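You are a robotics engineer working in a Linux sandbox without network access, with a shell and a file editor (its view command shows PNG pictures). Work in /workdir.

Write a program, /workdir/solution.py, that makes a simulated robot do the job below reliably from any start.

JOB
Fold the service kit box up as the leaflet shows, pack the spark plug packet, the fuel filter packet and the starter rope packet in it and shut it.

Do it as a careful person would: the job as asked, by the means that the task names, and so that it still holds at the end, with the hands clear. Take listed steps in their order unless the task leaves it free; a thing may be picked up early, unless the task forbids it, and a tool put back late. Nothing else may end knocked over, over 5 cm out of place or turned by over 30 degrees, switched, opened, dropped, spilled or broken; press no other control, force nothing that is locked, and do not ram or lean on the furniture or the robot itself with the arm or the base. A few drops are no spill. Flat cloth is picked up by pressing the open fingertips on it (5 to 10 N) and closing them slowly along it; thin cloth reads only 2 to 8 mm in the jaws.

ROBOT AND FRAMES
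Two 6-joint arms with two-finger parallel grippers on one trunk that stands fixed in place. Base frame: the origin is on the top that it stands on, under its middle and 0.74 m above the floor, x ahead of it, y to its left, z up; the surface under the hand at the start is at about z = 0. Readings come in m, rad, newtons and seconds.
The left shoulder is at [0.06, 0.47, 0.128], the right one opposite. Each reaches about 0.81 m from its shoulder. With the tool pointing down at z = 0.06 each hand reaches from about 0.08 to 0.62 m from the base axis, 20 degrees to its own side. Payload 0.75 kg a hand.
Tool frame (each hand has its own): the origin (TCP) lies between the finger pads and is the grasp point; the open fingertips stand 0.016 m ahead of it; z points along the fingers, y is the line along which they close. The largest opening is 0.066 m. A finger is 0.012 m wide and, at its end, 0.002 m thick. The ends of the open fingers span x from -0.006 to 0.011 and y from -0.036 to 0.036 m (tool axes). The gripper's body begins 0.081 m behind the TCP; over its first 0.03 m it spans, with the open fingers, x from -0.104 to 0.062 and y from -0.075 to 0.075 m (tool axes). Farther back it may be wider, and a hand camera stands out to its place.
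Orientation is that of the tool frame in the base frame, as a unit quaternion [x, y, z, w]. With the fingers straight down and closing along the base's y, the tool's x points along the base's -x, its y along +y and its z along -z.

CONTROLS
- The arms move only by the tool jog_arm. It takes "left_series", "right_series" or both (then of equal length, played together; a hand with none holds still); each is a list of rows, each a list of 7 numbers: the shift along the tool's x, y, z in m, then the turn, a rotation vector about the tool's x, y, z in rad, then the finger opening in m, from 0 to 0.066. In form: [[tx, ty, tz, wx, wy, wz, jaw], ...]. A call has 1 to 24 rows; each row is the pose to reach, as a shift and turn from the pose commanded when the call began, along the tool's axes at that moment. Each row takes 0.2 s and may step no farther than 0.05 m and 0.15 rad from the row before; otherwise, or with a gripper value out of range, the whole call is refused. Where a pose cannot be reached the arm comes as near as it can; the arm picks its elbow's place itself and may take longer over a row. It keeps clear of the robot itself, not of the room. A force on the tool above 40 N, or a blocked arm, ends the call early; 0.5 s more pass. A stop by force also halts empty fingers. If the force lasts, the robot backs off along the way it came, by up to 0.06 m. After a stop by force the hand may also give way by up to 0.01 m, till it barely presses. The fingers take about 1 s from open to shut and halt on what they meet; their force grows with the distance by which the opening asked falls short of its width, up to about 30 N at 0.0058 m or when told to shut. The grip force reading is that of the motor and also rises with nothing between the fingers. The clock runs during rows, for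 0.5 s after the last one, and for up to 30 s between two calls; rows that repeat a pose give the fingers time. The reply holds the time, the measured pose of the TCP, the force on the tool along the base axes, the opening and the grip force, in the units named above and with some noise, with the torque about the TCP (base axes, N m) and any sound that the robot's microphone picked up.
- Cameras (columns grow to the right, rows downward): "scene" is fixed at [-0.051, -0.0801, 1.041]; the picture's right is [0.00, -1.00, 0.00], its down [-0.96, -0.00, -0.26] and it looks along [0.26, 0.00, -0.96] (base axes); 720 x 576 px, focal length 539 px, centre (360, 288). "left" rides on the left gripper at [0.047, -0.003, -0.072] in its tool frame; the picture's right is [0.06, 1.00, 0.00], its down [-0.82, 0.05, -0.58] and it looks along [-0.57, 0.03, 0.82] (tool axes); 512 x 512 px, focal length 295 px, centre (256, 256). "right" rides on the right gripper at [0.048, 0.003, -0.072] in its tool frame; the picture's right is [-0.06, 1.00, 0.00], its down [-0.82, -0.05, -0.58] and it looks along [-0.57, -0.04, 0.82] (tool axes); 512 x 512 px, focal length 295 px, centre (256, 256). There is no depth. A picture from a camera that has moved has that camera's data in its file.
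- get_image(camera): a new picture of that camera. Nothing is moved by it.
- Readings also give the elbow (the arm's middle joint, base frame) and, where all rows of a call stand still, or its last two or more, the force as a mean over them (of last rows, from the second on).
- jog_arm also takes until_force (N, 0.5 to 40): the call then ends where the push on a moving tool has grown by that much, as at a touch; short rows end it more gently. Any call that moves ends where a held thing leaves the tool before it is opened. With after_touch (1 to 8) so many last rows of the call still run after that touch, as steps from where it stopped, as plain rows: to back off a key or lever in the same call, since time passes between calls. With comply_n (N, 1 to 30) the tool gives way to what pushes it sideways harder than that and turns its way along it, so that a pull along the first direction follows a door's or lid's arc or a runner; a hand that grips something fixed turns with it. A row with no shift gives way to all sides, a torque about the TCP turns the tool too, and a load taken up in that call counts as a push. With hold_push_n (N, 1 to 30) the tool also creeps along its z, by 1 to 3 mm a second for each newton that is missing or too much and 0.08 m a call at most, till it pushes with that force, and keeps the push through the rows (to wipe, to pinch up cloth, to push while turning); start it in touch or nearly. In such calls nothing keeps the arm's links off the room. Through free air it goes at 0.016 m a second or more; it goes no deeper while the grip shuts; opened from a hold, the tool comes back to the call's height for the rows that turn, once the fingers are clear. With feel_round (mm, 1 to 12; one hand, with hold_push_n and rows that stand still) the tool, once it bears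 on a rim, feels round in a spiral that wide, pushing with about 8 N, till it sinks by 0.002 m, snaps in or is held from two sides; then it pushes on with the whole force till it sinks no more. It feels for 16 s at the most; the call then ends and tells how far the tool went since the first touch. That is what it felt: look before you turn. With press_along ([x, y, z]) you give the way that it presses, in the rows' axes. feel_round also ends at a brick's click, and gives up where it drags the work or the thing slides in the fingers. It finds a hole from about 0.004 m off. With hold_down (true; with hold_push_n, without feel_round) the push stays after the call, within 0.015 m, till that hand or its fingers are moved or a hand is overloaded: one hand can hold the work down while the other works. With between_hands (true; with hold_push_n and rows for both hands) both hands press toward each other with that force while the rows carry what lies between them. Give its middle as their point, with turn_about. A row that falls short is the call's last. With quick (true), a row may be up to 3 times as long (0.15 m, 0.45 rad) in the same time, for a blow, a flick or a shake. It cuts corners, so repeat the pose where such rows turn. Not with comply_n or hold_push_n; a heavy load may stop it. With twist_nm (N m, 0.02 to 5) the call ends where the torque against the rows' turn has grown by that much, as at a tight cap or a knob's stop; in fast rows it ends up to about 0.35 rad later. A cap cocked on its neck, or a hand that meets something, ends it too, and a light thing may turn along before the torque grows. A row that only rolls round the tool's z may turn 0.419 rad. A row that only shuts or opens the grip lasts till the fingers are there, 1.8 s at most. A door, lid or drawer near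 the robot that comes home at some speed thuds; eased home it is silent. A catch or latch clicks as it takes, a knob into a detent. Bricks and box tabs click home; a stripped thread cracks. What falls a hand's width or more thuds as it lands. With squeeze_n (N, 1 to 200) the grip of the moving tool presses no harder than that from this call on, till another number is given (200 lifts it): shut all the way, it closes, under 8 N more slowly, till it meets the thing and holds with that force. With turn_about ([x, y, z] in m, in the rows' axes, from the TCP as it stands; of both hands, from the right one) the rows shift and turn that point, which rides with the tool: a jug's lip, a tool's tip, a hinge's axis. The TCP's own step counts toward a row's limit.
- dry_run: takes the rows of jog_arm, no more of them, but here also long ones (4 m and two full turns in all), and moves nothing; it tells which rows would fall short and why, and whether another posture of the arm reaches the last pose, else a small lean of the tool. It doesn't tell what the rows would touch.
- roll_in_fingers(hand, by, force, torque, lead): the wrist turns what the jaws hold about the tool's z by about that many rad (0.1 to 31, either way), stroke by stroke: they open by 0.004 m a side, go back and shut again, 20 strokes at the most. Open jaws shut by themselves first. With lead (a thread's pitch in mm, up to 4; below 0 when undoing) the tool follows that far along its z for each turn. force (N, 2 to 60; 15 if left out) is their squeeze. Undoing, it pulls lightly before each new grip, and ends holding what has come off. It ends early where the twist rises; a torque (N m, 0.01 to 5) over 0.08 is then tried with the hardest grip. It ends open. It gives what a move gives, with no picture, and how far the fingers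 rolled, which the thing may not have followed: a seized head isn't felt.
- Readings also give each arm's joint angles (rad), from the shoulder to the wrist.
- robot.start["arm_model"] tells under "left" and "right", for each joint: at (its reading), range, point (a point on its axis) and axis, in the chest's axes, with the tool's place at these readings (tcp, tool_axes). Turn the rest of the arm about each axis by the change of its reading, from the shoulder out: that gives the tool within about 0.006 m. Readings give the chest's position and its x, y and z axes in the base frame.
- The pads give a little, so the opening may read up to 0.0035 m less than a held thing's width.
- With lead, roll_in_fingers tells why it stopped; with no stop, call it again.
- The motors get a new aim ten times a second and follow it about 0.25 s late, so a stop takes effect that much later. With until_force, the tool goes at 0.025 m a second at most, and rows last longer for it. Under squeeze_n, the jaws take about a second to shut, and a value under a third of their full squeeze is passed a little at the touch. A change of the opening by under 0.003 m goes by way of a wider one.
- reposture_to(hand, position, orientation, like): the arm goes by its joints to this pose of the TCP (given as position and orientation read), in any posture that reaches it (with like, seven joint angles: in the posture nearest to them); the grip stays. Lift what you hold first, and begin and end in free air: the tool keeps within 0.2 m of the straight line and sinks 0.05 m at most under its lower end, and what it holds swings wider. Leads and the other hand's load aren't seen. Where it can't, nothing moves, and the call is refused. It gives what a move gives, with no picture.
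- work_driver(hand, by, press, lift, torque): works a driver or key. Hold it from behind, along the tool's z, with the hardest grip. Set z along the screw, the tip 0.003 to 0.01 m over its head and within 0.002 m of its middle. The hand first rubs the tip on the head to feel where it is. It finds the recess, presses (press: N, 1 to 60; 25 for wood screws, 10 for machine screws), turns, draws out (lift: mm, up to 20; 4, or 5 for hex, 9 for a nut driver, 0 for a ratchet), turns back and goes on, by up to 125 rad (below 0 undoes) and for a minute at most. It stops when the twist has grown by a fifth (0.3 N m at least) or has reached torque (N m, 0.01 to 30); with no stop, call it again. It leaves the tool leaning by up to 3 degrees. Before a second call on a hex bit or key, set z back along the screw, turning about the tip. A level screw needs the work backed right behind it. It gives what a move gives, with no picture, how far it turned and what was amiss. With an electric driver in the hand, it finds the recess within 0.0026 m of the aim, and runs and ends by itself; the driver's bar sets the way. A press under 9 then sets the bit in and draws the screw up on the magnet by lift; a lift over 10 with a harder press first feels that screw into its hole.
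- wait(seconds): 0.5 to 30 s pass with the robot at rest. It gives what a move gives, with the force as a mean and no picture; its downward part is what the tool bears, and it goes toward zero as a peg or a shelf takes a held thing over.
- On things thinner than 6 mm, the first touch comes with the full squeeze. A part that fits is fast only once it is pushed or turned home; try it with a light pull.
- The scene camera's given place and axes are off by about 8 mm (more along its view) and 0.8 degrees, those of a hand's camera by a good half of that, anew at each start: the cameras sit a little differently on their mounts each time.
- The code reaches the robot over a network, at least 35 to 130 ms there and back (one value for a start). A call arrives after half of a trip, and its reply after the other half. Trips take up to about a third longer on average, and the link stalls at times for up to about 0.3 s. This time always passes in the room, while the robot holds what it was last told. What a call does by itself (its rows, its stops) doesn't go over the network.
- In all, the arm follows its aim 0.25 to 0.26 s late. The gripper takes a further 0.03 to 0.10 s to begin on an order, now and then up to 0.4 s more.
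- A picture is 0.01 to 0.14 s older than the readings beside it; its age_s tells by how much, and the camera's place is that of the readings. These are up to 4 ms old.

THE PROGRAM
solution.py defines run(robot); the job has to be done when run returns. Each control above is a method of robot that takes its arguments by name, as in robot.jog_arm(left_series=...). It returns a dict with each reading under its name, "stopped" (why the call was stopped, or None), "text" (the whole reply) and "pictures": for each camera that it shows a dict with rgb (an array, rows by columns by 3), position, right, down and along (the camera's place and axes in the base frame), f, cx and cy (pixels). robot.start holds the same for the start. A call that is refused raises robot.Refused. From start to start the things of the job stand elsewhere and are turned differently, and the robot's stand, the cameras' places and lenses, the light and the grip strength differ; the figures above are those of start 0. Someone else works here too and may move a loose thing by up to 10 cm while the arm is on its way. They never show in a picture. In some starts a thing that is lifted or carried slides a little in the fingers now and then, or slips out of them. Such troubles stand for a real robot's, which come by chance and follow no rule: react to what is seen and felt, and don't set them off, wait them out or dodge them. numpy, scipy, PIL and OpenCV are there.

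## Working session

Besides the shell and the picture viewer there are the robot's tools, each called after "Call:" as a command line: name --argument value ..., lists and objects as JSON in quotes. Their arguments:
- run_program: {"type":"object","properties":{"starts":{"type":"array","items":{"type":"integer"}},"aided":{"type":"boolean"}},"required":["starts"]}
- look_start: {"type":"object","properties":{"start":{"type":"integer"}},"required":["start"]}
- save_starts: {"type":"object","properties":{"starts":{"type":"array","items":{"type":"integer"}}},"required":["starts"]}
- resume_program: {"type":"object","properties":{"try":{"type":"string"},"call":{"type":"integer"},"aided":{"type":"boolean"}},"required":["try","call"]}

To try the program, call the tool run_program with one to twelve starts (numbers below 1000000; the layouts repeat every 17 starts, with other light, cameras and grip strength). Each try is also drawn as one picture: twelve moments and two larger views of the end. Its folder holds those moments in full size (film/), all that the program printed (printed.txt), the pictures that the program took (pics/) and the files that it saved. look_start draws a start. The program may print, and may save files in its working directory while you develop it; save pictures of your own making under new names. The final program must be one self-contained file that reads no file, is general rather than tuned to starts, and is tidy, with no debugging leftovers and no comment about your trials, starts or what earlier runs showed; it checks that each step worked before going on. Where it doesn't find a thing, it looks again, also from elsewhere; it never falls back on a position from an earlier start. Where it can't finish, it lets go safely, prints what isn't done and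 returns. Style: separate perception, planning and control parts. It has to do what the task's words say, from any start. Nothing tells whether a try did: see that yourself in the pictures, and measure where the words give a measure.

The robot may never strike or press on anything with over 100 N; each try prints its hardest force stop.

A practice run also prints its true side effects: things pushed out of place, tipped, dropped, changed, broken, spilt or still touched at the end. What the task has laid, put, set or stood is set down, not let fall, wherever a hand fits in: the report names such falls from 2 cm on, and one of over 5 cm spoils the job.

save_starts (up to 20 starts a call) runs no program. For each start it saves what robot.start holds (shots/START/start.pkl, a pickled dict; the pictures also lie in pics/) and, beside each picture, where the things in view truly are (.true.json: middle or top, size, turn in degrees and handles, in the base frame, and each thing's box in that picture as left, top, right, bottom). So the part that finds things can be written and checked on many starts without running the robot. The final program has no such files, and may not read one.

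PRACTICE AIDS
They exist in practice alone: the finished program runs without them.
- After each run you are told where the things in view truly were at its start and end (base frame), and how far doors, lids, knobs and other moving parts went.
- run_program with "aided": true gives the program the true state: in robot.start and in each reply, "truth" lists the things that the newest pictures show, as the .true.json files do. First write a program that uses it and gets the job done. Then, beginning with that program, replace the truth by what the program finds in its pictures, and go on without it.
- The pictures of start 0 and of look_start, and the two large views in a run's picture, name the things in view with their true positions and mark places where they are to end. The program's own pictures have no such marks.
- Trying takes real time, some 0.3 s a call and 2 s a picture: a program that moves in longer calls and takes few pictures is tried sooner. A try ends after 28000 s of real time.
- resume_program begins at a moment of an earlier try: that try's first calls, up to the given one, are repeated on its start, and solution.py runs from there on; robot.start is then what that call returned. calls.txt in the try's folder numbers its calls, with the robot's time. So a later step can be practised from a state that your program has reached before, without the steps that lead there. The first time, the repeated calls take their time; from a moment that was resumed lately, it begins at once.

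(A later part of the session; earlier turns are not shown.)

```bash
cd /workdir; cat src/25_things.py; grep -n "def \|^[A-Z_]* =" src/10_geometry.py | head -120; cat dev/d.py
```

```text
# ======================================================================================
# Perception: where things are on the table
# ======================================================================================

ROUGH = 0.04      # the doubt about the place of a thing that was only glimpsed


def place_scores(places, view, eye, mask, probes, signs):
    """For each place (x, y, yaw) of a thing, how well the mask holds its probes of sign 1 and shuns those of sign -1."""
    parts = np.array_split(table_pose(*places.T), 1 + len(places) * len(probes) // 200000)
    return np.concatenate([view.votes(mask, view.project(eye, probes @ np.swapaxes(T[:, :3, :3], 1, 2) + T[:, None, :3, 3])) @ signs
                           for T in parts])


def likely_places(score, low, high, count):
    """The few best places between low and high that differ clearly, each found on a grid and then narrowed down."""
    spacing, draw, found = np.array([0.02, 0.02, 9 * DEG]), np.random.default_rng(0), []
    grid = np.stack(np.meshgrid(*map(np.arange, low, high, spacing)), -1).reshape(-1, 3)
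    scores = score(grid)
    for _ in range(count):
        best = grid[scores.argmax()]
        scores[(np.hypot(*(grid - best)[:, :2].T) < 0.05) & (np.abs(wrap(grid[:, 2] - best[2])) < 25 * DEG)] = -np.inf
        for spread in (0.7, 0.4, 0.2):
            tries = best + spread * spacing * draw.standard_normal((200, 3))
            best = tries[np.argsort(-score(tries))[:8]].mean(0)
        found.append(best)
    return found


def seek_carton(estimator, view, low, high):
    """The best fit of the carton, folded as believed, anywhere between the places low and high."""
    eye, fits = estimator.eye(view), []
    probes, signs = (column[::3] for column in Shape(estimator.angles).probes(inverse(estimator.carton) @ eye))
    for place in likely_places(lambda places: place_scores(places, view, eye, view.card, probes, signs), low, high, 4):
        trial = copy.deepcopy(estimator)
        trial.place_carton(place, 0.012, 4 * DEG)
        fits.append(trial.fit_carton(view))
    return max(fits, key=lambda fit: fit.matched * fit.share)


def find_leaflet(estimator, views):
    """The leaflet's place, or None: a bright board that leans away from the robot."""
    width, depth, height = LEAFLET
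    slope, probes, signs = np.hypot(LEAFLET_LEAN, height), [], []
    for beyond in (-0.04, -0.015, -0.005, 0.005, 0.015, 0.04):
        corners = np.array([(-1, -1), (1, -1), (1, 1), (-1, 1)]) * (np.array([width, slope]) / 2 + beyond)
        u, v = along_segments(zip(corners, np.roll(corners, -1, 0)), 0.03)[0].T
        probes.append(np.column_stack([u, LEAFLET_LEAN * (v / slope + 0.5) - depth / 2, np.maximum(height * (v / slope + 0.5), 0)]))
        signs.append(np.full(len(u), -np.sign(beyond)))
    probes, signs, masks = np.vstack(probes), np.concatenate(signs), []
    for view in views:
        light = view.rgb.min(2)
        masks.append(~opened(light < max(0.7 * np.percentile(light, 99), 125), 3))

    def score(places):
        return sum(place_scores(places, view, estimator.eye(view), mask, probes, signs) for view, mask in zip(views, masks))

    place = max(likely_places(score, (0.3, -0.6, -126 * DEG), (0.7, 0.4, -50 * DEG), 2), key=lambda place: score(place[None]))
    return place if score(place[None])[0] > 40 else None


def blobs(mask, joined=0):
    """The pixels of each patch of the mask; patches so few pixels apart count as one."""
    count, labels = cv2.connectedComponents(np.uint8(grown(mask, joined)))
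    pixels = np.argwhere(mask)
    owners = labels[tuple(pixels.T)]
    return [pixels[owners == k][:, ::-1] for k in np.flatnonzero(np.bincount(owners, minlength=count) >= 12)]


def on_table(point):
    return -0.07 < point[0] < 0.8 and -0.58 < point[1] < 0.8


def fit_cuboid(view, eye, pixels, size):
    """The place at which a cuboid on the table has the outline of these pixels, and by how much (m) that misses."""
    bearings = np.arange(16) * np.pi / 8
    directions = np.array([np.cos(bearings), np.sin(bearings)])
    outline, middle = (pixels @ directions).max(0) + 0.5, view.on_plane(eye, pixels.mean(0), size[2] / 2)
    corners, scale = cuboid_corners(size), np.linalg.norm(middle - eye[:3, 3]) / view.f

    def misses(place):
        return ((view.project(eye, transform(table_pose(*place), corners)) @ directions).max(0) - outline) * scale

    fit = min((least_squares(misses, [*middle[:2], yaw], x_scale=[0.01, 0.01, 0.3], max_nfev=15) for yaw in np.arange(4) * np.pi / 4),
              key=lambda fit: fit.cost)
    return fit.x, np.sqrt(np.mean(fit.fun ** 2)) - 0.6 * scale


def with_white_band(view, colour, seed, reach):
    """The pixels of the patch of this colour, and of white, that hangs together with the seed pixels."""
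    low = np.maximum(seed.min(0) - reach, 0)
    window = tuple(slice(a, b + reach + 1) for a, b in zip(low[::-1], seed.max(0)[::-1]))
    r, _, b = view.logarithms(0.7)[(slice(None), *window)]
    ground = ~colour[window] & ~view.robot[window]
    white = ground.any() and (r - b < np.percentile((r - b)[ground], 70) - 0.15) & (b > np.percentile(b[ground], 30) + 0.2)
    mask = colour[window] | white
    labels = cv2.connectedComponents(np.uint8(grown(mask, 1)))[1]
    return np.argwhere(mask & (labels == labels[tuple((seed[0] - low)[::-1])]))[:, ::-1] + low


def find_packets(view, eye):
    """The packets in the picture; one that does not show its whole outline gets only a rough place."""
    found, masks = {}, view.colours
    for name, (length, width, height) in PACKETS.items():
        patches = [(pixels, view.on_plane(eye, pixels, height)) for pixels in blobs(masks[name])]
        patches = [(pixels, points.mean(0)) for pixels, points in patches if on_table(points.mean(0))]
        for seed, middle in sorted(patches, key=lambda patch: len(patch[0]))[-3:]:
            distance = np.linalg.norm(middle - eye[:3, 3])
            coloured = np.vstack([pixels for pixels, point in patches if np.linalg.norm(point - middle) < 0.042])
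            if not 0.03 < max(cv2.minAreaRect(np.float32(coloured))[1]) * distance / view.f < 0.13:
                continue
            guesses = [Packet(np.r_[middle[:2], 0], PACKETS[name], ROUGH)]
            for pixels in (coloured, with_white_band(view, masks[name], seed, int(0.035 * view.f / distance))):
                for size, odd in (((length, width, height), 0), ((length, height, width), 0.001)):
                    place, miss = fit_cuboid(view, eye, pixels, size)
                    if miss + odd < 0.002 and view.shows(pixels, 1).all():
                        guesses.append(Packet(place, size, max(miss, 0) + odd + 0.012 * distance ** 2 / (eye[2, 3] + 0.02)))
            found[name] = min(guesses + [found.get(name, guesses[0])], key=lambda packet: packet.doubt)
    return found


def find_trinkets(view, eye):
    """Where small bright things stand on the table."""
    places = []
    for pixels in blobs(view.colours["spark plug"] | view.colours["yellow"], 2):
        points = view.on_plane(eye, pixels, 0.008)
        if on_table(points.mean(0)) and 0.002 < np.linalg.norm(points.std(0)) < 0.012 and view.shows(pixels, 1).all():
            places.append(points.mean(0)[:2])
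    return places


20:HANDS = ("left", "right")
21:OTHER = {"left": "right", "right": "left"}
22:DEG = np.pi / 180
25:def unit(v):
30:def rotation(vector):
37:def rotation_vector(matrix):
41:def pose(position=(0, 0, 0), axes=np.eye(3)):
47:def inverse(T):
51:def transform(T, points):
55:def _about(axis, angle):
65:def table_pose(x, y, yaw):
71:def table_place(T):
75:def raised(T, height):
79:def withdrawn(T, distance):
83:def tool_axes(pointing, closing):
90:def blend(A, B, t):
95:def wrap(angle):
101:SHOULDER = {"left": np.array([0.06, 0.47, 0.128]), "right": np.array([0.06, -0.47, 0.128])}
102:SENSE = {"left": -1.0, "right": 1.0}
104:JOINT_LOW = np.array([-2.9, -1.7, 0.35, -2.0, 0.3, -2.95])
105:JOINT_HIGH = np.array([2.9, 1.14, 3.0, 2.0, 2.1, 2.95])
106:JOINT_STIFFNESS = np.array([155, 260, 230, 55, 62, 30.0])      # N m per rad
107:JOINT_FRICTION = np.array([0.15, 2.6, 2.0, 0.1, 0.2, 0.05])     # N m, as it shows in the force reading
108:JAW_OPEN = 0.066
109:TIP = np.array([0.0035, 0.0, 0.0155])      # middle of the shut fingertips in the tool frame
110:NO_FORCE = np.zeros(3)
115:def arm_chain(hand, q):
128:def forward(hand, q):
132:def solve_joints(hand, T):
147:def joint_margin(q):
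151:def joint_axes(hand, q):
160:def gravity_torque(hand, q):
170:def joint_yield(hand, q, force):
176:def bracing(force):
181:def friction_force(hand, q, heading):
187:def push_reading(hand, q, force):
197:def fingertip(side, jaw):
202:def tool_at(point, axes, tool_point=TIP):
208:_FINGER = np.array([(3.5, 2, 10, 5.5), (3.5, 3.5, 0, 8), (3.5, 6, -15, 11), (3.5, 9, -34, 15), (3.5, 13, -55, 19),
210:_PALM = np.array([(0, y, -93, 29) for y in (-50, -25, 0, 25, 50)]
212:GRIPPER_BALLS = np.vstack([np.stack([_FINGER, _FINGER * [1, -1, 1, 1]], 1).reshape(-1, 4), _PALM]) / 1000
213:JAW_TRAVEL = np.outer([0.5, -0.5] * len(_FINGER) + [0] * len(_PALM), EY)
217:def balls_of(centres, radius):
221:def gripper_balls(T, jaw):
226:def arm_balls(hand, q, jaw):
233:def gap_between(balls, others):
246:CARD = 0.003
253:def _panel(parent, hinge, outward, corners, creases, mirror=1):
261:def _both_halves(corners):
265:def _blank():
295:PANELS = _blank()
296:FLAT = {name: 0.0 for name in PANELS}
297:HINGE_AXES = {name: np.cross(panel.outward, EZ) for name, panel in PANELS.items()}
300:def crease_turn(name, angle):
308:def panel_pose(angles, name):
313:def panel_poses(angles):
320:def family(name):
325:NUMBERS = {name: number for number, name in enumerate(PANELS)}
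326:CARRIES = np.array([[part in family(name) and name != "floor" for part in PANELS] for name in PANELS])
329:def folded(name, fold):
338:def fold_of(angles, name):
342:ROLLED = {"front wall": 89.5 * DEG, "wall top": 86 * DEG, "inner wall": 93 * DEG}
345:def is_rolled(angles):
350:def tucked(wall, slope):
356:def lid_slope(angles):
360:def is_ajar(angles):
365:SPRUNG = {"back wall": 46 * DEG, "lid": 44 * DEG, "flap": 56 * DEG}      # a lid that has been pushed down but has not caught
368:def inside_outline(outline, points):
376:def along_segments(segments, spacing):
386:def lifted(points, z):
390:def _face_points(outline, spacing):
398:FACE_POINTS = {name: _face_points(panel.outline, 0.012) for name, panel in PANELS.items()}
399:RIM_POINTS = {name: np.vstack([panel.outline, along_segments(zip(panel.outline, np.roll(panel.outline, -1, 0)), 0.012)[0]])
403:def carton_balls(angles, names=PANELS, table=np.eye(4)):
411:def carton_rim(angles):
420:def rest_after(fold):
424:def crease_moment(name, angle, rest):
431:PACKETS = {"starter rope": (0.056, 0.046, 0.018), "fuel filter": (0.046, 0.030, 0.020), "spark plug": (0.075, 0.022, 0.020)}
437:def cuboid_corners(size):
441:def packet_balls(packet, frame=np.eye(4)):
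# dev wrapper round Job: logs against the truth, saves views and snapshots
import sys,pickle,os,time,glob,traceback
import core
from core import *
core.flap_step=core.bend_step
np.set_printoptions(precision=0,suppress=True,linewidth=250)
SHORT=lambda k:''.join(w[0] for w in k.split()).upper() if ' ' in k else k
class Proxy:
    def __init__(s,r,n=0):
        s._r=r; s.start=r.start; s.Refused=r.Refused; s.n=n; s.t=0; s.truth={}; s.log=open('log.pkl','ab'); s.take(r.start)
    def take(s,r):
        s.t=r.get('t',s.t)
        for t in r.get('truth') or []: s.truth[t['name'].replace('service kit box ','').replace('lid wing','wing').replace('lid flap','flap')]=dict(t,n=s.n)
    def __getattr__(s,name):
        def f(**k):
            s.n+=1
            try: r=getattr(s._r,name)(**k)
            except s.Refused as e: print('   [%d] REFUSED'%s.n,name,str(e)[:150]); raise
            s.take(r)
            for key in r:
                if not key.startswith(('left_','right_','chest','stopped')) and 'joints allow' not in key and 'stops so far' not in key and key not in('text','t','truth','pictures','taken'): print('   [%d]'%s.n,key[:150],str(r[key])[:100])
            if r['stopped'] and 'force' not in r['stopped']: print('   [%d] STOP'%s.n,r['stopped'][8:60])
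            pickle.dump((s.n,name,k,{a:b for a,b in r.items() if a not in('pictures','text')}),s.log); s.log.flush()
            return r
        return f
class D(Job):
    def __init__(s,robot,snap=None):
        st=pickle.load(open('/workdir/runs/%s/snap%d.pkl'%snap,'rb')) if snap else None
        s.r=Proxy(robot,st['n'] if st else 0)
        if st: s.r.start=dict(s.r.start,pictures={})
        Job.__init__(s,s.r); s.resumed=bool(st); s.seen={}; s.shown=[]
        if st:
            s.estimator.__dict__.update(st['E']); s.room.__dict__.update(st['room']); s.r.truth=st['truth']; s.servo.clicks=st['clicks']
            for h in HANDS: s.servo.arms[h].__dict__.update(st['arms'][h])
            s.__dict__.update(st['job']); s.views={c:View(c,*a) for c,a in st['views'].items()}
    def pack(s,v):
        g=v.given; return dict(rgb=v.rgb,position=g[:3,3],right=g[:3,0],down=g[:3,1],along=g[:3,2],f=v.f,cx=v.centre[0]+.5,cy=v.centre[1]+.5),v.joints,v.tool
    def snap(s):
        pickle.dump(dict(n=s.r.n,E=s.estimator.__dict__,room=s.room.__dict__,truth=s.r.truth,clicks=s.servo.clicks,arms={h:s.servo.arms[h].__dict__ for h in HANDS},
            job={k:v for k,v in s.__dict__.items() if k not in('r','estimator','room','servo','planner','views','resumed')},views={c:s.pack(s.views[c]) for c in HANDS}),open('snap%d.pkl'%s.r.n,'wb'))
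    def say(s,*a): print('%d t%d c%d'%(s.r.n,s.r.t,time.process_time()),*a,flush=True)
    def get_bearings(s):
        if s.resumed: return
        Job.get_bearings(s); T=s.r.truth; e=lambda p,k:(np.array(p[:2])-T[k]['centre'][:2])*1e3 if k in T and p is not None else None
        s.say('BEARINGS box',s.place*[1e3,1e3,1/DEG],s.err(),'leaf',e(s.room.leaflet,'box leaflet'),*[(k[:4],(p.place[:2]*1e3).round().tolist(),str(e(p.place,k+' packet'))) for k,p in s.room.packets.items()],'tips',*[p*1e3 for p in s.room.trinkets])
    def err(s):
        b=s.r.truth.get('service kit box'); return b and 'e%s'%(Planner.moves(np.array([*b['centre'][:2],b['yaw']*DEG]),s.place)*[1e3,1e3,1/DEG])+(' tilt%d'%b['tilt'] if b['tilt']>2 else '')
    def folds(s):
        T=s.r.truth; out=[]
        for k,a in s.angles.items():
            t=T.get(k,{}).get('now'); a=a/DEG
            if (abs(a)>2.5 or abs(t or 0)>2.5) and (k in s.shown or abs(a-s.seen.get(k,0))>3.5 or t is not None and abs(t-a)>6 and T[k]['n']==s.r.n): s.seen[k]=a; out.append('%s%.0f'%(SHORT(k),a)+('' if t is None or abs(t-a)<2.5 else '(%s%.0f)'%('' if T[k]['n']==s.r.n else '~',t)))
        return ' '.join(out)
    def see(s,cam):
        v=Job.see(s,cam); cv2.imwrite('c%03d_%s.jpg'%(s.r.n,cam),v.rgb[:,:,::-1],[1,95]); p=s.pack(v); p[0].pop('rgb')
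        pickle.dump(dict(p=p,cam=cam,E=s.estimator.__dict__,truth=s.r.truth,scans=s.unknown),open('w%03d.pkl'%s.r.n,'wb')); return v
    def look(s,cam):
        f=Job.look(s,cam)
        if not f: s.say('   look failed',cam)
        return f
    def measure(s):
        n=s.r.n; s.shown=list(s.unknown)
        try: Job.measure(s)
        finally: s.say(getattr(s,'last',''),'(%d)'%((s.r.n-n)//2),'->',s.folds(),s.err())
    def next_step(s):
        if not s.unknown:
            s.snap()
            if s.until and s.until(s): raise SystemExit
        Job.next_step(s)
    def perform(s,step,st):
        s.last='%s %s @%d %s %.2f/%.2f'%(step.kind.upper(),SHORT(step.panel),s.r.n,st.hand[0],st.score,st.stroke.cost); Job.perform(s,step,st)
    until=None
    def slide(s,goal):
        s.say('SLIDE',s.place*[1e3,1e3,1/DEG],'->',s.planner.places[goal]*[1e3,1e3,1/DEG]); Job.slide(s,goal)
    def _drag(s,hand,handle,route):
        Job._drag(s,hand,handle,route); s.say('   drag',hand[0],'pinch'*handle.pinch,s.place*[1e3,1e3,1/DEG])
    def _transfer(s,name,hand,start,goal,width,arrived):
        n=s.r.n; Job._transfer(s,name,hand,start,goal,width,arrived); p=s.packed.get(name) or s.room.packets.get(name); t=s.r.truth.get(name+' packet')
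        s.say('CARRY',name,'@%d'%n,hand[0],'lean%.0f'%(np.arccos(-start[2,2])/DEG),start[:2,3]*1e3,'->','in'*(name in s.packed),p.place*[1e3,1e3,1/DEG],t and (s.packet(name).place[:2]-t['centre'][:2])*1e3)
    def sight_packet(s,name):
        s.say('   sight',name); Job.sight_packet(s,name)
    def find_carton(s,*a):
        n=s.r.n; Job.find_carton(s,*a)
        if s.r.n>n+1: s.say('   found carton',s.err())
def which(robot,snaps):
    for run,n in snaps:
        st=pickle.load(open('/workdir/runs/%s/snap%d.pkl'%(run,n),'rb'))
        if all(np.abs(st['arms'][h]['read_pose'][:3,3]-robot.start[h+'_position']).max()<.002 for h in HANDS): return run,n
    raise ValueError('no such snapshot')
def go(robot,snap=None,cls=D,until=None):
    if isinstance(snap,list): snap=which(robot,snap)
    cls.until=staticmethod(until) if until else None
    core.Job=lambda r:cls(r,snap)
    with open('say.txt','w',buffering=1) as f, contextlib.redirect_stdout(f):
        try: core.run(robot)
        except SystemExit: pass
        except Exception: print(traceback.format_exc()[-1500:])
    print(open('say.txt').read().splitlines()[-1][:100])
```

```bash
cd /workdir; sed -n 1,19p src/10_geometry.py; sed -n 325,446p src/10_geometry.py
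```

```text
import contextlib
import copy
import functools
import itertools
import re
from collections import Counter, namedtuple

import cv2
import numpy as np
from scipy.optimize import least_squares
from scipy.sparse import csgraph, csr_matrix
from scipy.spatial.distance import cdist
from scipy.spatial.transform import Rotation

# ======================================================================================
# Geometry: poses (4 x 4 matrices), the arms and the carton
# ======================================================================================

EX, EY, EZ = np.eye(3)
NUMBERS = {name: number for number, name in enumerate(PANELS)}
CARRIES = np.array([[part in family(name) and name != "floor" for part in PANELS] for name in PANELS])


def folded(name, fold):
    """The angles that make up a fold. The narrow wall top and the inner wall go together, under the latter's name;
    the lower of their creases takes the fold first."""
    if name != "inner wall":
        return {name: fold}
    lower = min(max(fold / 2, fold - 20 * DEG), 90 * DEG)
    return {"wall top": lower, "inner wall": fold - lower}


def fold_of(angles, name):
    return sum(angles[part] for part in folded(name, 0))


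ROLLED = {"front wall": 89.5 * DEG, "wall top": 86 * DEG, "inner wall": 93 * DEG}


def is_rolled(angles):
    """Whether the front stands as it only does with its tabs in their slots."""
    return angles["front wall"] > 80 * DEG and fold_of(angles, "inner wall") > 155 * DEG


def tucked(wall, slope):
    """The folds of a lid that slopes up by so much from level, with its flap's edge against the inner wall."""
    ridge = HALF_DEPTH + (LID_HINGE - HALF_DEPTH) * np.cos(wall) - (FLAP_HINGE - LID_HINGE) * np.cos(slope)
    return {"back wall": wall, "lid": np.pi - slope - wall, "flap": slope + np.arccos(np.clip((ridge + 0.0517) / 0.0402, -1, 1))}


def lid_slope(angles):
    return np.pi - angles["back wall"] - angles["lid"]


def is_ajar(angles):
    """Whether the lid is so low that its flap must be caught in the carton or on the front wall."""
    return lid_slope(angles) < 30 * DEG


SPRUNG = {"back wall": 46 * DEG, "lid": 44 * DEG, "flap": 56 * DEG}      # a lid that has been pushed down but has not caught


def inside_outline(outline, points):
    """Which of the points (..., 2) lie in the polygon."""
    a, b = outline, np.roll(outline, -1, 0)
    x, y = points[..., 0, None], points[..., 1, None]
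    crossing = a[:, 0] + (y - a[:, 1]) * (b[:, 0] - a[:, 0]) / np.where(b[:, 1] == a[:, 1], 1, b[:, 1] - a[:, 1])
    return (((a[:, 1] > y) != (b[:, 1] > y)) & (x < crossing)).sum(-1) % 2 == 1


def along_segments(segments, spacing):
    """Evenly spread points on line segments, with the direction of the segment at each."""
    points, directions = [], []
    for a, b in segments:
        n = max(1, int(np.linalg.norm(b - a) / spacing))
        points.append(a + np.outer(np.arange(1, n + 1) / (n + 1), b - a))
        directions.append(np.tile(unit(b - a), (n, 1)))
    return np.vstack(points), np.vstack(directions)


def lifted(points, z):
    return np.concatenate([points, np.full(np.shape(points)[:-1] + (1,), z)], -1)


def _face_points(outline, spacing):
    low, high = outline.min(0), outline.max(0)
    counts = np.maximum(np.round((high - low) / spacing), 1).astype(int)
    grid = np.stack(np.meshgrid(*[(np.arange(n) + 0.5) / n for n in counts]), -1).reshape(-1, 2)
    points = low + grid * (high - low)
    return points[inside_outline(outline, points)]


FACE_POINTS = {name: _face_points(panel.outline, 0.012) for name, panel in PANELS.items()}
RIM_POINTS = {name: np.vstack([panel.outline, along_segments(zip(panel.outline, np.roll(panel.outline, -1, 0)), 0.012)[0]])
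              for name, panel in PANELS.items()}


def carton_balls(angles, names=PANELS, table=np.eye(4)):
    """Small balls all over those parts of the named panels that stand above the table."""
    poses = panel_poses(angles)
    points = np.vstack([np.zeros((0, 3))] + [transform(poses[name], lifted(np.vstack([RIM_POINTS[name], FACE_POINTS[name]]), CARD / 2))
                                             for name in names])
    return balls_of(transform(table, points[points[:, 2] > 2 * CARD]), CARD / 2)


def carton_rim(angles):
    poses = panel_poses(angles)
    return np.vstack([transform(poses[name], lifted(RIM_POINTS[name], CARD / 2)) for name in PANELS])


# A crease is a spring up to its elastic range. Beyond, it folds under a steady moment and keeps part of the fold.
CREASE_MOMENT, CREASE_RANGE, CREASE_SET = 1.8, 14.5 * DEG, 0.585      # the moment in N m per m of crease


def rest_after(fold):
    return max(0.0, CREASE_SET * (fold - CREASE_RANGE))


def crease_moment(name, angle, rest):
    length, farthest = np.ptp(PANELS[name].outline @ HINGE_AXES[name][:2]), CREASE_RANGE + max(rest, 0) / CREASE_SET
    return CREASE_MOMENT * length * np.clip((angle - rest) / (farthest - rest), -1, 1)


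# ---- other things --------------------------------------------------------------------

PACKETS = {"starter rope": (0.056, 0.046, 0.018), "fuel filter": (0.046, 0.030, 0.020), "spark plug": (0.075, 0.022, 0.020)}
LEAFLET, LEAFLET_LEAN = (0.420, 0.193, 0.265), 0.153      # a board on a foot; its top leans so far back along its own y

Packet = namedtuple("Packet", "place size doubt")      # the size as it lies, height last; how far off the place may be


def cuboid_corners(size):
    return np.array(list(itertools.product((-0.5, 0.5), (-0.5, 0.5), (0, 1)))) * size


def packet_balls(packet, frame=np.eye(4)):
    length, width, height = packet.size
    grid = itertools.product(*[np.linspace(-1, 1, int(side / 0.01) + 1) * (side / 2 - 0.007) for side in (length, width)])
    return balls_of(transform(frame @ table_pose(*packet.place), lifted(np.array(list(grid)), height - 0.007)), 0.008)
```

```bash
cd /workdir; cat src/40_planner.py
```

```text
# ======================================================================================
# Planning: who does a stroke from where, and how the arms and the carton get there
# ======================================================================================


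class Room:
    """What stands on the table besides the carton."""

    # upright cylinders (x, y, radius, height): the foot of the robot's mast, and each arm's column and foot plate
    MAST_FOOT = [(0, 0, 0.048, 0.04), (0, 0, 0.036, 0.11)]
    BASES = [(0.06, y, r, h) for y in (-0.47, 0.47) for r, h in ((0.075, 0.17), (0.115, 0.025))]

    def __init__(self):
        self.leaflet, self.trinkets, self.packets = None, [], {}

    def clearance(self, balls, bases=True):
        """Least gap between each group of balls (..., n, 4) and all that must stay untouched."""
        x, y, z, radius = np.moveaxis(balls, -1, 0)
        gaps = np.hypot(x + 0.34 * np.clip(z - 0.1, 0, 0.47), y) - np.where(z > 0.6, 0.12, 0.032)      # the mast leans back and bears a head
        for cx, cy, r, height in self.MAST_FOOT + self.BASES * bases + [(*place, 0.025, 0.025) for place in self.trinkets]:
            gaps = np.minimum(gaps, np.maximum(np.hypot(x - cx, y - cy) - r, z - height))
        for packet in self.packets.values():
            beyond = np.abs(transform(inverse(table_pose(*packet.place)), balls[..., :3])) - np.array(packet.size) * [0.5, 0.5, 1]
            gaps = np.minimum(gaps, beyond.max(-1))
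        if self.leaflet is None:
            return (gaps - radius).min(-1)
        (width, depth, height), local = LEAFLET, transform(inverse(table_pose(*self.leaflet)), balls[..., :3])
        face = np.maximum((z * LEAFLET_LEAN - (local[..., 1] + depth / 2) * height) / np.hypot(LEAFLET_LEAN, height),
                          np.maximum(z - height, local[..., 1] - depth / 2))
        end = np.abs(local[..., 0]) - width / 2
        gaps = np.minimum(gaps, np.where((face > 0) & (end > 0), np.hypot(face, end), np.maximum(face, end)))
        return (gaps - radius).min(-1)


Keys = namedtuple("Keys", "poses jaws forces stages")


def key_poses(legs, last):
    """A few waypoints that stand for a whole stroke, each with the number of the carton's shape at that moment."""
    keys = []
    for name, leg in legs.items():
        if name == "back":      # retraces the work
            continue
        stages = np.linspace(*{"work": (0, last - 1), "hover": (0, 0), "reach": (0, 0)}.get(name, (last, last)), len(leg))
        for point, stage in zip(leg, stages):
            move = point.pose - keys[-1][0] if keys else np.ones((4, 4))
            if (point is leg[-1] or np.linalg.norm(move[:3, 3]) > 0.028 or np.abs(move[:3, :3]).max() > 0.45
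                    or np.linalg.norm(point.force - keys[-1][2]) > 7):
                keys.append((*point, round(stage)))
    return Keys(*(np.array(column) for column in zip(*keys)))


def as_commanded(balls, forces):
    """A working gripper's balls (keys, n, 4), and the same about as they lie towards the holding one in the
    commanded poses, which is where the robot checks them."""
    shift = forces * [0.0018, 0.0018, 0.0008] + 0.025 * EZ
    return np.concatenate([balls, balls + lifted(shift, 0.0)[:, None]]).reshape(-1, 4)


def gap_between_arms(hand, joints, jaws, forces, holder):
    """Least gap between a working arm and the holding arm with the joint angles holder, as they are and as commanded."""
    other = OTHER[hand]
    gaps = [gap_between(arm_balls(hand, joints, jaws), arm_balls(other, holder, 0.0)).min() + 0.005]
    for q, jaw, force in zip(joints, jaws, forces):
        gaps.append(gap_between(arm_balls(hand, q + joint_yield(hand, q, force), jaw),
                                arm_balls(other, holder + joint_yield(other, holder, bracing(force)), 0.0)))
    return min(gaps) - 0.005


Stance = namedtuple("Stance", "score hand stroke hold posture")
HOVER = 0.04


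class Choices:
    """A step's strokes and holds, rated as far as that does not depend on where the carton lies.
    Ratings are 1 with all the wanted margins and 0 where something touches or a joint is at its limit."""

    def __init__(self, step, failures=()):
        """failures are the hands and postures with which the step has been tried in vain."""
        self.step, self.failures = step, failures
        shapes = [carton_balls(shape) for shape in step.shapes]
        card = np.vstack(shapes[:-1])
        card = card[np.unique(np.round(card[:, :3] / 0.006), axis=0, return_index=True)[1]]
        bystanders = carton_balls(step.shapes[0], set(PANELS) - step.touched)
        self.keys = [key_poses(stroke.legs, len(shapes) - 1) for stroke in step.strokes]
        swept = [gripper_balls(keys.poses, keys.jaws) for keys in self.keys]
        self.stroke_costs = np.array([stroke.cost for stroke in step.strokes], float)
        self.stroke_ratings = np.array([min(self.off_table(path).min(), gap_between(path[:, ABOVE_TIPS], bystanders).min() + 0.004,
                                            *(gap_between(balls[ABOVE_FINGERS], shapes[stage]) for balls, stage in zip(path, keys.stages)))
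                                        for path, keys in zip(swept, self.keys)]) / 0.008
        if not step.holds:
            return
        holds, costs, margins = (np.array(column) for column in zip(*step.holds))
        balls = gripper_balls(holds, np.zeros(len(holds)))
        ratings = np.minimum(self.off_table(balls), gap_between(balls[:, ABOVE_TIPS], card) - margins) / 0.008
        keep = ratings >= min(0.3, ratings.max())
        self.holds, self.hold_costs, self.hold_ratings = holds[keep], costs[keep], ratings[keep]
        self.pair_ratings = np.array([np.minimum(gap_between(balls[keep], as_commanded(path, keys.forces)) / 0.02,
                                                 self._steadiness(keys)) for path, keys in zip(swept, self.keys)])

    def _steadiness(self, keys):
        """Rating of each hold by the moment with which the stroke would spin the carton about it."""
        levers = (keys.poses @ np.r_[TIP, 1])[:, None, :3] - (self.holds @ np.r_[TIP, 1])[:, :3]
        return (0.95 - np.abs(np.cross(levers, keys.forces[:, None])[..., 2]).max(0)) / 0.55

    def posture(self, hand, number, cartons):
        """The joint angles halfway through a stroke."""
        poses = self.keys[number].poses
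        return solve_joints(hand, cartons @ poses[len(poses) // 2])

    def costs(self, hand, cartons):
        """By carton pose and stroke; what is like a failure costs more."""
        costs = np.tile(self.stroke_costs, (len(cartons), 1))
        for failed in (posture for who, posture in self.failures if who == hand):
            away = np.stack([self.posture(hand, k, cartons) - failed for k in range(len(self.keys))], 1)
            costs += 0.2 * np.exp(-away ** 2 @ [3, 5, 5, 1, 1, 0.05])
        return costs

    @staticmethod
    def off_table(balls):
        return (balls[..., ABOVE_FINGERS, 2] - balls[..., ABOVE_FINGERS, 3]).min(-1) - CARD


class Planner:
    PARKED = {hand: tool_at([0.25, 0.47 * s, 0.19], tool_axes(-EZ, EY)) for hand, s in (("left", 1), ("right", -1))}
    GRID = np.arange(0.06, 0.421, 0.02), np.arange(-0.32, 0.141, 0.02), np.arange(-180, 180, 10) * DEG
    JOINT_STEP = np.array([0.07, 0.07, 0.08, 0.11, 0.11, 0.13])
    VIEWS = [pointing_down(bearing, lean, roll) for lean, bearings in ((0, (0, 30, 60)), (20, range(0, 360, 60)), (36, range(0, 360, 45)),
                                                                       (50, range(0, 360, 30))) for bearing in bearings for roll in range(4)]

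    def __init__(self, room, estimator):
        self.room, self.estimator = room, estimator
        self.places = np.stack(np.meshgrid(*self.GRID, indexing="ij"), -1).reshape(-1, 3)

    def reach(self, hand, poses, jaws, forces=None):
        """Rating of each path of tool poses (..., n, 4, 4) by joint limits, by the forces to exert and by the room."""
        q = solve_joints(hand, poses)
        ratings = joint_margin(q - self.estimator.offsets(hand)).min(-1) / 0.2
        if q.shape[-2] > 1:
            ratings[np.abs(np.diff(q, axis=-2)).max((-1, -2)) > 2.5] = -1
        # with the elbow nearly straight or nearly shut, the joints' friction reads as so much force that little is left to work with
        ratings = np.minimum(ratings, np.interp(q[..., 2] - ELBOW_SET, np.array([10, 55, 125, 155]) * DEG, [0, 1, 1, 0]).min(-1))
        good = ratings > 0
        if good.any() and forces is not None and forces.any():
            ratings[good] = np.minimum(ratings[good], (40 - push_reading(hand, q[good], forces[good]).max(-1)) / 10)
        if good.any():
            balls = arm_balls(hand, q[good], np.broadcast_to(jaws, q.shape[:-1])[good])
            ratings[good] = np.minimum(ratings[good], self.room.clearance(balls).min(-1) / 0.02)
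        return np.minimum(ratings, 1)

    def _scores(self, choices, cartons, hand):
        """Scores by carton pose, stroke and hold, with this hand doing the stroke."""
        strokes = np.stack([self.reach(hand, cartons[:, None] @ keys.poses, keys.jaws, keys.forces @ np.swapaxes(cartons[:, :3, :3], 1, 2))
                            if rating > 0 else -np.ones(len(cartons)) for keys, rating in zip(choices.keys, choices.stroke_ratings)], 1)
        strokes = np.minimum(strokes, choices.stroke_ratings)
        if not choices.step.holds:
            return (strokes - choices.costs(hand, cartons))[..., None]
        holds, useful = -np.ones((len(cartons), len(choices.holds))), strokes.max(1) > 0
        holds[useful] = self.reach(OTHER[hand], (cartons[useful, None] @ choices.holds)[:, :, None], 0.0)
        ratings = np.minimum(np.minimum(strokes[:, :, None], choices.pair_ratings), np.minimum(holds, choices.hold_ratings)[:, None])
        return ratings - choices.costs(hand, cartons)[..., None] - choices.hold_costs

    def survey(self, choices, places):
        """The best score of a step at each of these places of the carton, before the arms are checked against each other."""
        if not len(places):
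            return np.zeros(0)
        parts = np.array_split(table_pose(*places.T), 1 + len(places) // 25)
        return np.concatenate([np.max([self._scores(choices, part, hand).max((1, 2)) for hand in HANDS], 0) for part in parts])

    def stance(self, choices, carton, held=None):
        """The best hand, stroke and hold for a step; held is the hand and hold already in place, which is liked."""
        best, card = Stance(-1, None, None, None, None), carton_balls(choices.step.shapes[0], table=carton)
        for hand in HANDS:
            scores = self._scores(choices, carton[None], hand)[0]
            if choices.step.holds and held and held[0] == OTHER[hand]:
                scores[:, np.abs(choices.holds - held[1]).max((1, 2)) < 1e-6] += 0.1
            for index in np.argsort(-scores, axis=None)[:200]:
                i, j = np.unravel_index(index, scores.shape)
                if scores[i, j] <= max(best.score, 0):
                    break
                (poses, jaws, forces, _), hold = choices.keys[i], choices.holds[j] if choices.step.holds else None
                holder = solve_joints(OTHER[hand], self.PARKED[OTHER[hand]] if hold is None else carton @ hold)
                gap = gap_between_arms(hand, solve_joints(hand, carton @ poses), jaws, forces @ carton[:3, :3].T, holder)
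                score = min(scores[i, j], gap / 0.02)
                if score > max(best.score, 0) and self._way_in(hand, carton @ poses[0], np.vstack([arm_balls(OTHER[hand], holder, 0.0), card])):
                    best = Stance(score, hand, choices.step.strokes[i], hold, choices.posture(hand, i, carton))
        return best

    def _way_in(self, hand, T, obstacles):
        ends = solve_joints(hand, np.array([self.PARKED[hand], T]))
        return self.transit(hand, *ends, [JAW_OPEN], obstacles, patience=0) is not None

    # ---- sliding the carton ----

    def carton_clearance(self, angles, places):
        """Gap between the carton and the room at each place; flat card may lie under an arm's foot plate."""
        rim = carton_rim(angles)
        rim = rim[np.unique(np.round(rim / [0.03, 0.03, 1]), axis=0, return_index=True)[1]]
        standing, gaps = rim[:, 2] > 2 * CARD, []
        for part in np.array_split(table_pose(*places.T), 1 + len(places) // 1000):
            balls = balls_of(rim @ np.swapaxes(part[:, :3, :3], 1, 2) + part[:, None, :3, 3], 0.006)
            gap = self.room.clearance(balls, bases=False)
            gaps.append(np.minimum(gap, self.room.clearance(balls[:, standing])) if standing.any() else gap)
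        return np.concatenate(gaps)

    @staticmethod
    def effort(move):
        return np.linalg.norm(move * [1, 1, 0.2], axis=-1)

    def slides(self, angles, start):
        """Cost of sliding the carton from start to each of self.places, their clearances, and each one's predecessor."""
        shape, gaps = tuple(len(axis) for axis in self.GRID), self.carton_clearance(angles, self.places)
        toll = 1 + np.clip((0.03 - gaps) / 0.015, 0, None) ** 2 + 300 * (gaps < -0.008)
        index, spacing = np.arange(len(gaps)).reshape(shape), np.array([axis[1] - axis[0] for axis in self.GRID])
        padded, links = np.pad(np.pad(index, [(0, 0), (0, 0), (1, 1)], "wrap"), [(1, 1), (1, 1), (0, 0)], constant_values=-1), []
        for move in itertools.product((-1, 0, 1), repeat=3):
            neighbour = padded[tuple(slice(1 + d, 1 + d + n) for d, n in zip(move, shape))]
            a, b = index[neighbour >= 0], neighbour[neighbour >= 0]
            links.append((self.effort(spacing * move) * (toll[a] + toll[b]) / 2, a, b))
        away = self.effort(self.moves(start, self.places))
        near = np.argsort(away)[:10]
        links.append(((away[near] + 1e-4) * toll[near], np.full(len(near), len(gaps)), near))
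        costs, a, b = (np.concatenate(part) for part in zip(*links))
        costs, before = csgraph.dijkstra(csr_matrix((costs, (a, b)), (len(gaps) + 1,) * 2), indices=len(gaps), return_predecessors=True)
        return costs[:-1], gaps, before[:-1]

    @staticmethod
    def moves(start, places):
        moves = places - start
        moves[..., 2] = wrap(moves[..., 2])
        return moves

    def route(self, angles, start, goal):
        """Places in small steps along which the carton slides from start to the place numbered goal."""
        before, chain = self.slides(angles, start)[2], [goal]
        while before[chain[-1]] < len(before):
            chain.append(before[chain[-1]])
        chain = np.vstack([start, self.places[chain[::-1]]])
        chain[:, 2] = np.unwrap(chain[:, 2])
        gaps, route, i = self.carton_clearance(angles, chain), [chain[:1]], 0
        while i < len(chain) - 1:
            for j in range(len(chain) - 1, i, -1):
                line = np.linspace(chain[i], chain[j], 2 + int(self.effort(chain[j] - chain[i]) / 0.012))[1:]
                if j == i + 1 or self.carton_clearance(angles, line).min() > min(gaps[i:j + 1].min() - 0.002, 0.025):
                    break
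            route.append(line)
            i = j
        return np.vstack(route)

    def best_place(self, angles, start, groups, shunned, enough):
        """The place from which the most of the coming work can be done. groups yields the tasks in the order in which
        they are due, each task a list of Choices; gives the place's number, or None if none allows a task of the first group."""
        costs, gaps, _ = self.slides(angles, start)
        usable = (gaps > 0.008) & (costs < 8)
        for place in shunned:
            usable &= self.effort(self.moves(place, self.places)) > 0.035
        candidates = np.flatnonzero(usable)
        draw = np.random.default_rng(len(shunned)).random(len(candidates))
        candidates = candidates[np.argsort(draw * (0.5 + costs[candidates]))[:420]]
        values = -0.9 * np.sqrt(costs[candidates]) + np.minimum(gaps[candidates], 0.04) * 10
        running, first = np.ones(len(candidates), bool), None
        for group in groups:
            places, done = self.places[candidates[running]], []
            for task in group:
                scores = np.ones(len(places))
                for choices in task:
                    alive = scores > enough
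                    scores[alive] = np.minimum(scores[alive], self.survey(choices, places[alive]))
                done.append(scores > enough)
                values[running] += np.where(done[-1], 0.7 * scores if first else 2 * np.minimum(scores, 0.9), 0)
            if not first:
                first, values[~np.any(done, 0)] = group, -np.inf
            running[running] = np.all(done, 0)
            if not running.any():
                break
            running &= values >= np.sort(values)[-60:][0]
        for k in np.argsort(-values)[:12]:
            if np.isfinite(values[k]) and any(self.stance(task[0], table_pose(*self.places[candidates[k]])).score > enough for task in first):
                return candidates[k]
        return None

    def slide_grip(self, angles, route):
        """The hand and handle that take the carton farthest along the route, and the number of its places that they cover."""
        cartons, card, best = table_pose(*route.T), carton_balls(angles), (0, None, None, 0)
        for handle in handles(angles):
            poses = np.array([handle.hover.pose, handle.grip.pose])
            if gap_between(gripper_balls(poses, [handle.grip.jaw] * 2)[:, ABOVE_FINGERS], card).min() < 0.005:
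                continue
            for hand in HANDS:
                ratings = np.minimum.accumulate(self.reach(hand, cartons[:, None] @ poses, handle.hover.jaw))
                jumps = np.abs(np.diff(solve_joints(hand, cartons @ poses[1]), axis=0)).max(1) > 1
                count = int(((ratings > 0.2) & (np.r_[0, np.cumsum(jumps)] == 0)).sum())
                value = (count - 1) * (1 + ratings[count - 1] - handle.cost)
                if count > 1 and value > best[0]:
                    best = value, hand, handle, count
        return best[1:]

    # ---- carrying packets ----

    def _grasp_ratings(self, hand, places, poses, jaws, obstacles):
        """Ratings by pose of the packet and by grasp."""
        tools = places[:, None] @ poses
        ratings = self.reach(hand, np.stack([withdrawn(tools, 0.07), tools, raised(tools, 0.07)], -3), jaws[:, None])
        for k in np.flatnonzero(ratings.max(1) > 0):
            good, near = ratings[k] > 0, obstacles[np.linalg.norm(obstacles[:, :3] - places[k, :3, 3], axis=1) < 0.25]
            balls = gripper_balls(np.stack([tools[k, good], raised(tools[k, good], 0.03)]), np.tile(jaws[good], (2, 1)))
            gaps = np.minimum(gap_between(balls, near).min(0) + 0.004, Choices.off_table(balls[0]))
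            ratings[k, good] = np.minimum(ratings[k, good], gaps / 0.01)
        return ratings

    def carry(self, packet, goals, costs, obstacles):
        """The hand, grasp, width and goal with which to carry a packet to one of the goals, or else to a spot from which
        another grasp can; None if there is no way."""
        poses, widths, extra = grasps(packet.size)

        def rated(places, opening):
            ratings = np.array([self._grasp_ratings(hand, places, poses, np.minimum(widths + opening, JAW_OPEN), obstacles) for hand in HANDS])
            return np.where(ratings > 0.15, ratings - extra, -9)

        def free(places):
            balls = np.array([packet_balls(packet._replace(place=np.zeros(3)), T) for T in places])
            return np.minimum(self.room.clearance(balls), gap_between(balls, obstacles))

        taking = rated(table_pose(*packet.place)[None], 0.02)
        setting = rated(goals, 0.008) - costs[:, None] - 9 * (free(goals) < 0.002)[:, None]
        scores = np.minimum(taking, setting)
        if scores.max() < -1:
            goals = table_pose(*np.array(list(itertools.product(np.arange(0.14, 0.5, 0.08), np.arange(-0.3, 0.4, 0.08), np.arange(8) * np.pi / 4))).T)
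            goals = goals[free(goals) > 0.04]
            there = rated(goals, 0.02)
            scores = np.minimum(np.minimum(taking, there), np.minimum(there, setting.max(1, keepdims=True)).max((0, 2))[:, None])
        hand, goal, grasp = np.unravel_index(scores.argmax(), scores.shape)
        return (HANDS[hand], poses[grasp], widths[grasp], goals[goal]) if scores.max() > -1 else None

    # ---- free moves ----

    def viewpoints(self, hand, point, distance, obstacles):
        """Tool poses that point at point from that far, and what it costs to take them."""
        poses = np.array([pose(point - distance * axes[:, 2], axes) for axes in self.VIEWS])
        gaps = gap_between(arm_balls(hand, solve_joints(hand, poses), JAW_OPEN), obstacles)
        ratings = np.minimum(self.reach(hand, poses[:, None], JAW_OPEN), gaps / 0.03)
        return poses[ratings > 0.45], (2 - ratings + poses[:, 2, 2])[ratings > 0.45]

    def transit(self, hand, start, goal, jaws, obstacles, load=0.0, patience=200):
        """Joint rows from start to goal that keep clear of the room, the table and the obstacles (balls); None if there are none.
        load is the radius of what the hand carries."""
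        def above(q, height):
            T = raised(forward(hand, q), height)
            T[:2, 3] += 0.3 * height * unit(SHOULDER[hand][:2] - T[:2, 3])
            up = solve_joints(hand, T)
            up[5] = q[5] + wrap(up[5] - q[5])
            return np.clip(up, JOINT_LOW + 0.1, JOINT_HIGH - 0.1) if height else q

        def rated(corners):
            rows = np.vstack([np.linspace(a, b, 2 + int(np.max(np.abs(b - a) / self.JOINT_STEP)))[1:]
                              for a, b in zip(corners, corners[1:]) if b is not a])
            balls = arm_balls(hand, np.vstack([start, (np.vstack([start, rows[:-1]]) + rows) / 2, rows]), max(jaws))
            gaps = (balls[..., 2] - balls[..., 3]).min(1)
            balls[:, 2:4, 3] += load
            gaps = np.minimum(gaps, np.minimum(self.room.clearance(balls), gap_between(balls, obstacles)))
            blocked = gaps.min() < min(0.006, gaps[0] - 0.002, gaps[-1] - 0.002)
            return np.inf if blocked else len(rows) + 30 * (np.clip(1 - gaps / 0.028, 0, 1) ** 2).sum(), rows

        heights = (0, 0.05, 0.11, 0.2)
        tries = [rated([start, above(start, a), above(goal, b), goal]) for a, b in itertools.product(heights, heights) if abs(a - b) < 0.12]
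        draw, parked = np.random.default_rng(0), solve_joints(hand, self.PARKED[hand])
        while len(tries) < patience and (min(cost for cost, _ in tries) == np.inf or 13 < len(tries) < 40):
            ends = [above(q, draw.choice(heights[:3])) for q in (start, goal)]
            via = draw.dirichlet([1, 1, 1]) @ [*ends, parked] + draw.normal(0, 0.2, 6)
            tries.append(rated([start, ends[0], above(via, 0.01 + 0.2 * draw.random()), ends[1], goal]))
        cost, rows = min(tries, key=lambda found: found[0])
        return rows if cost < np.inf else None
```

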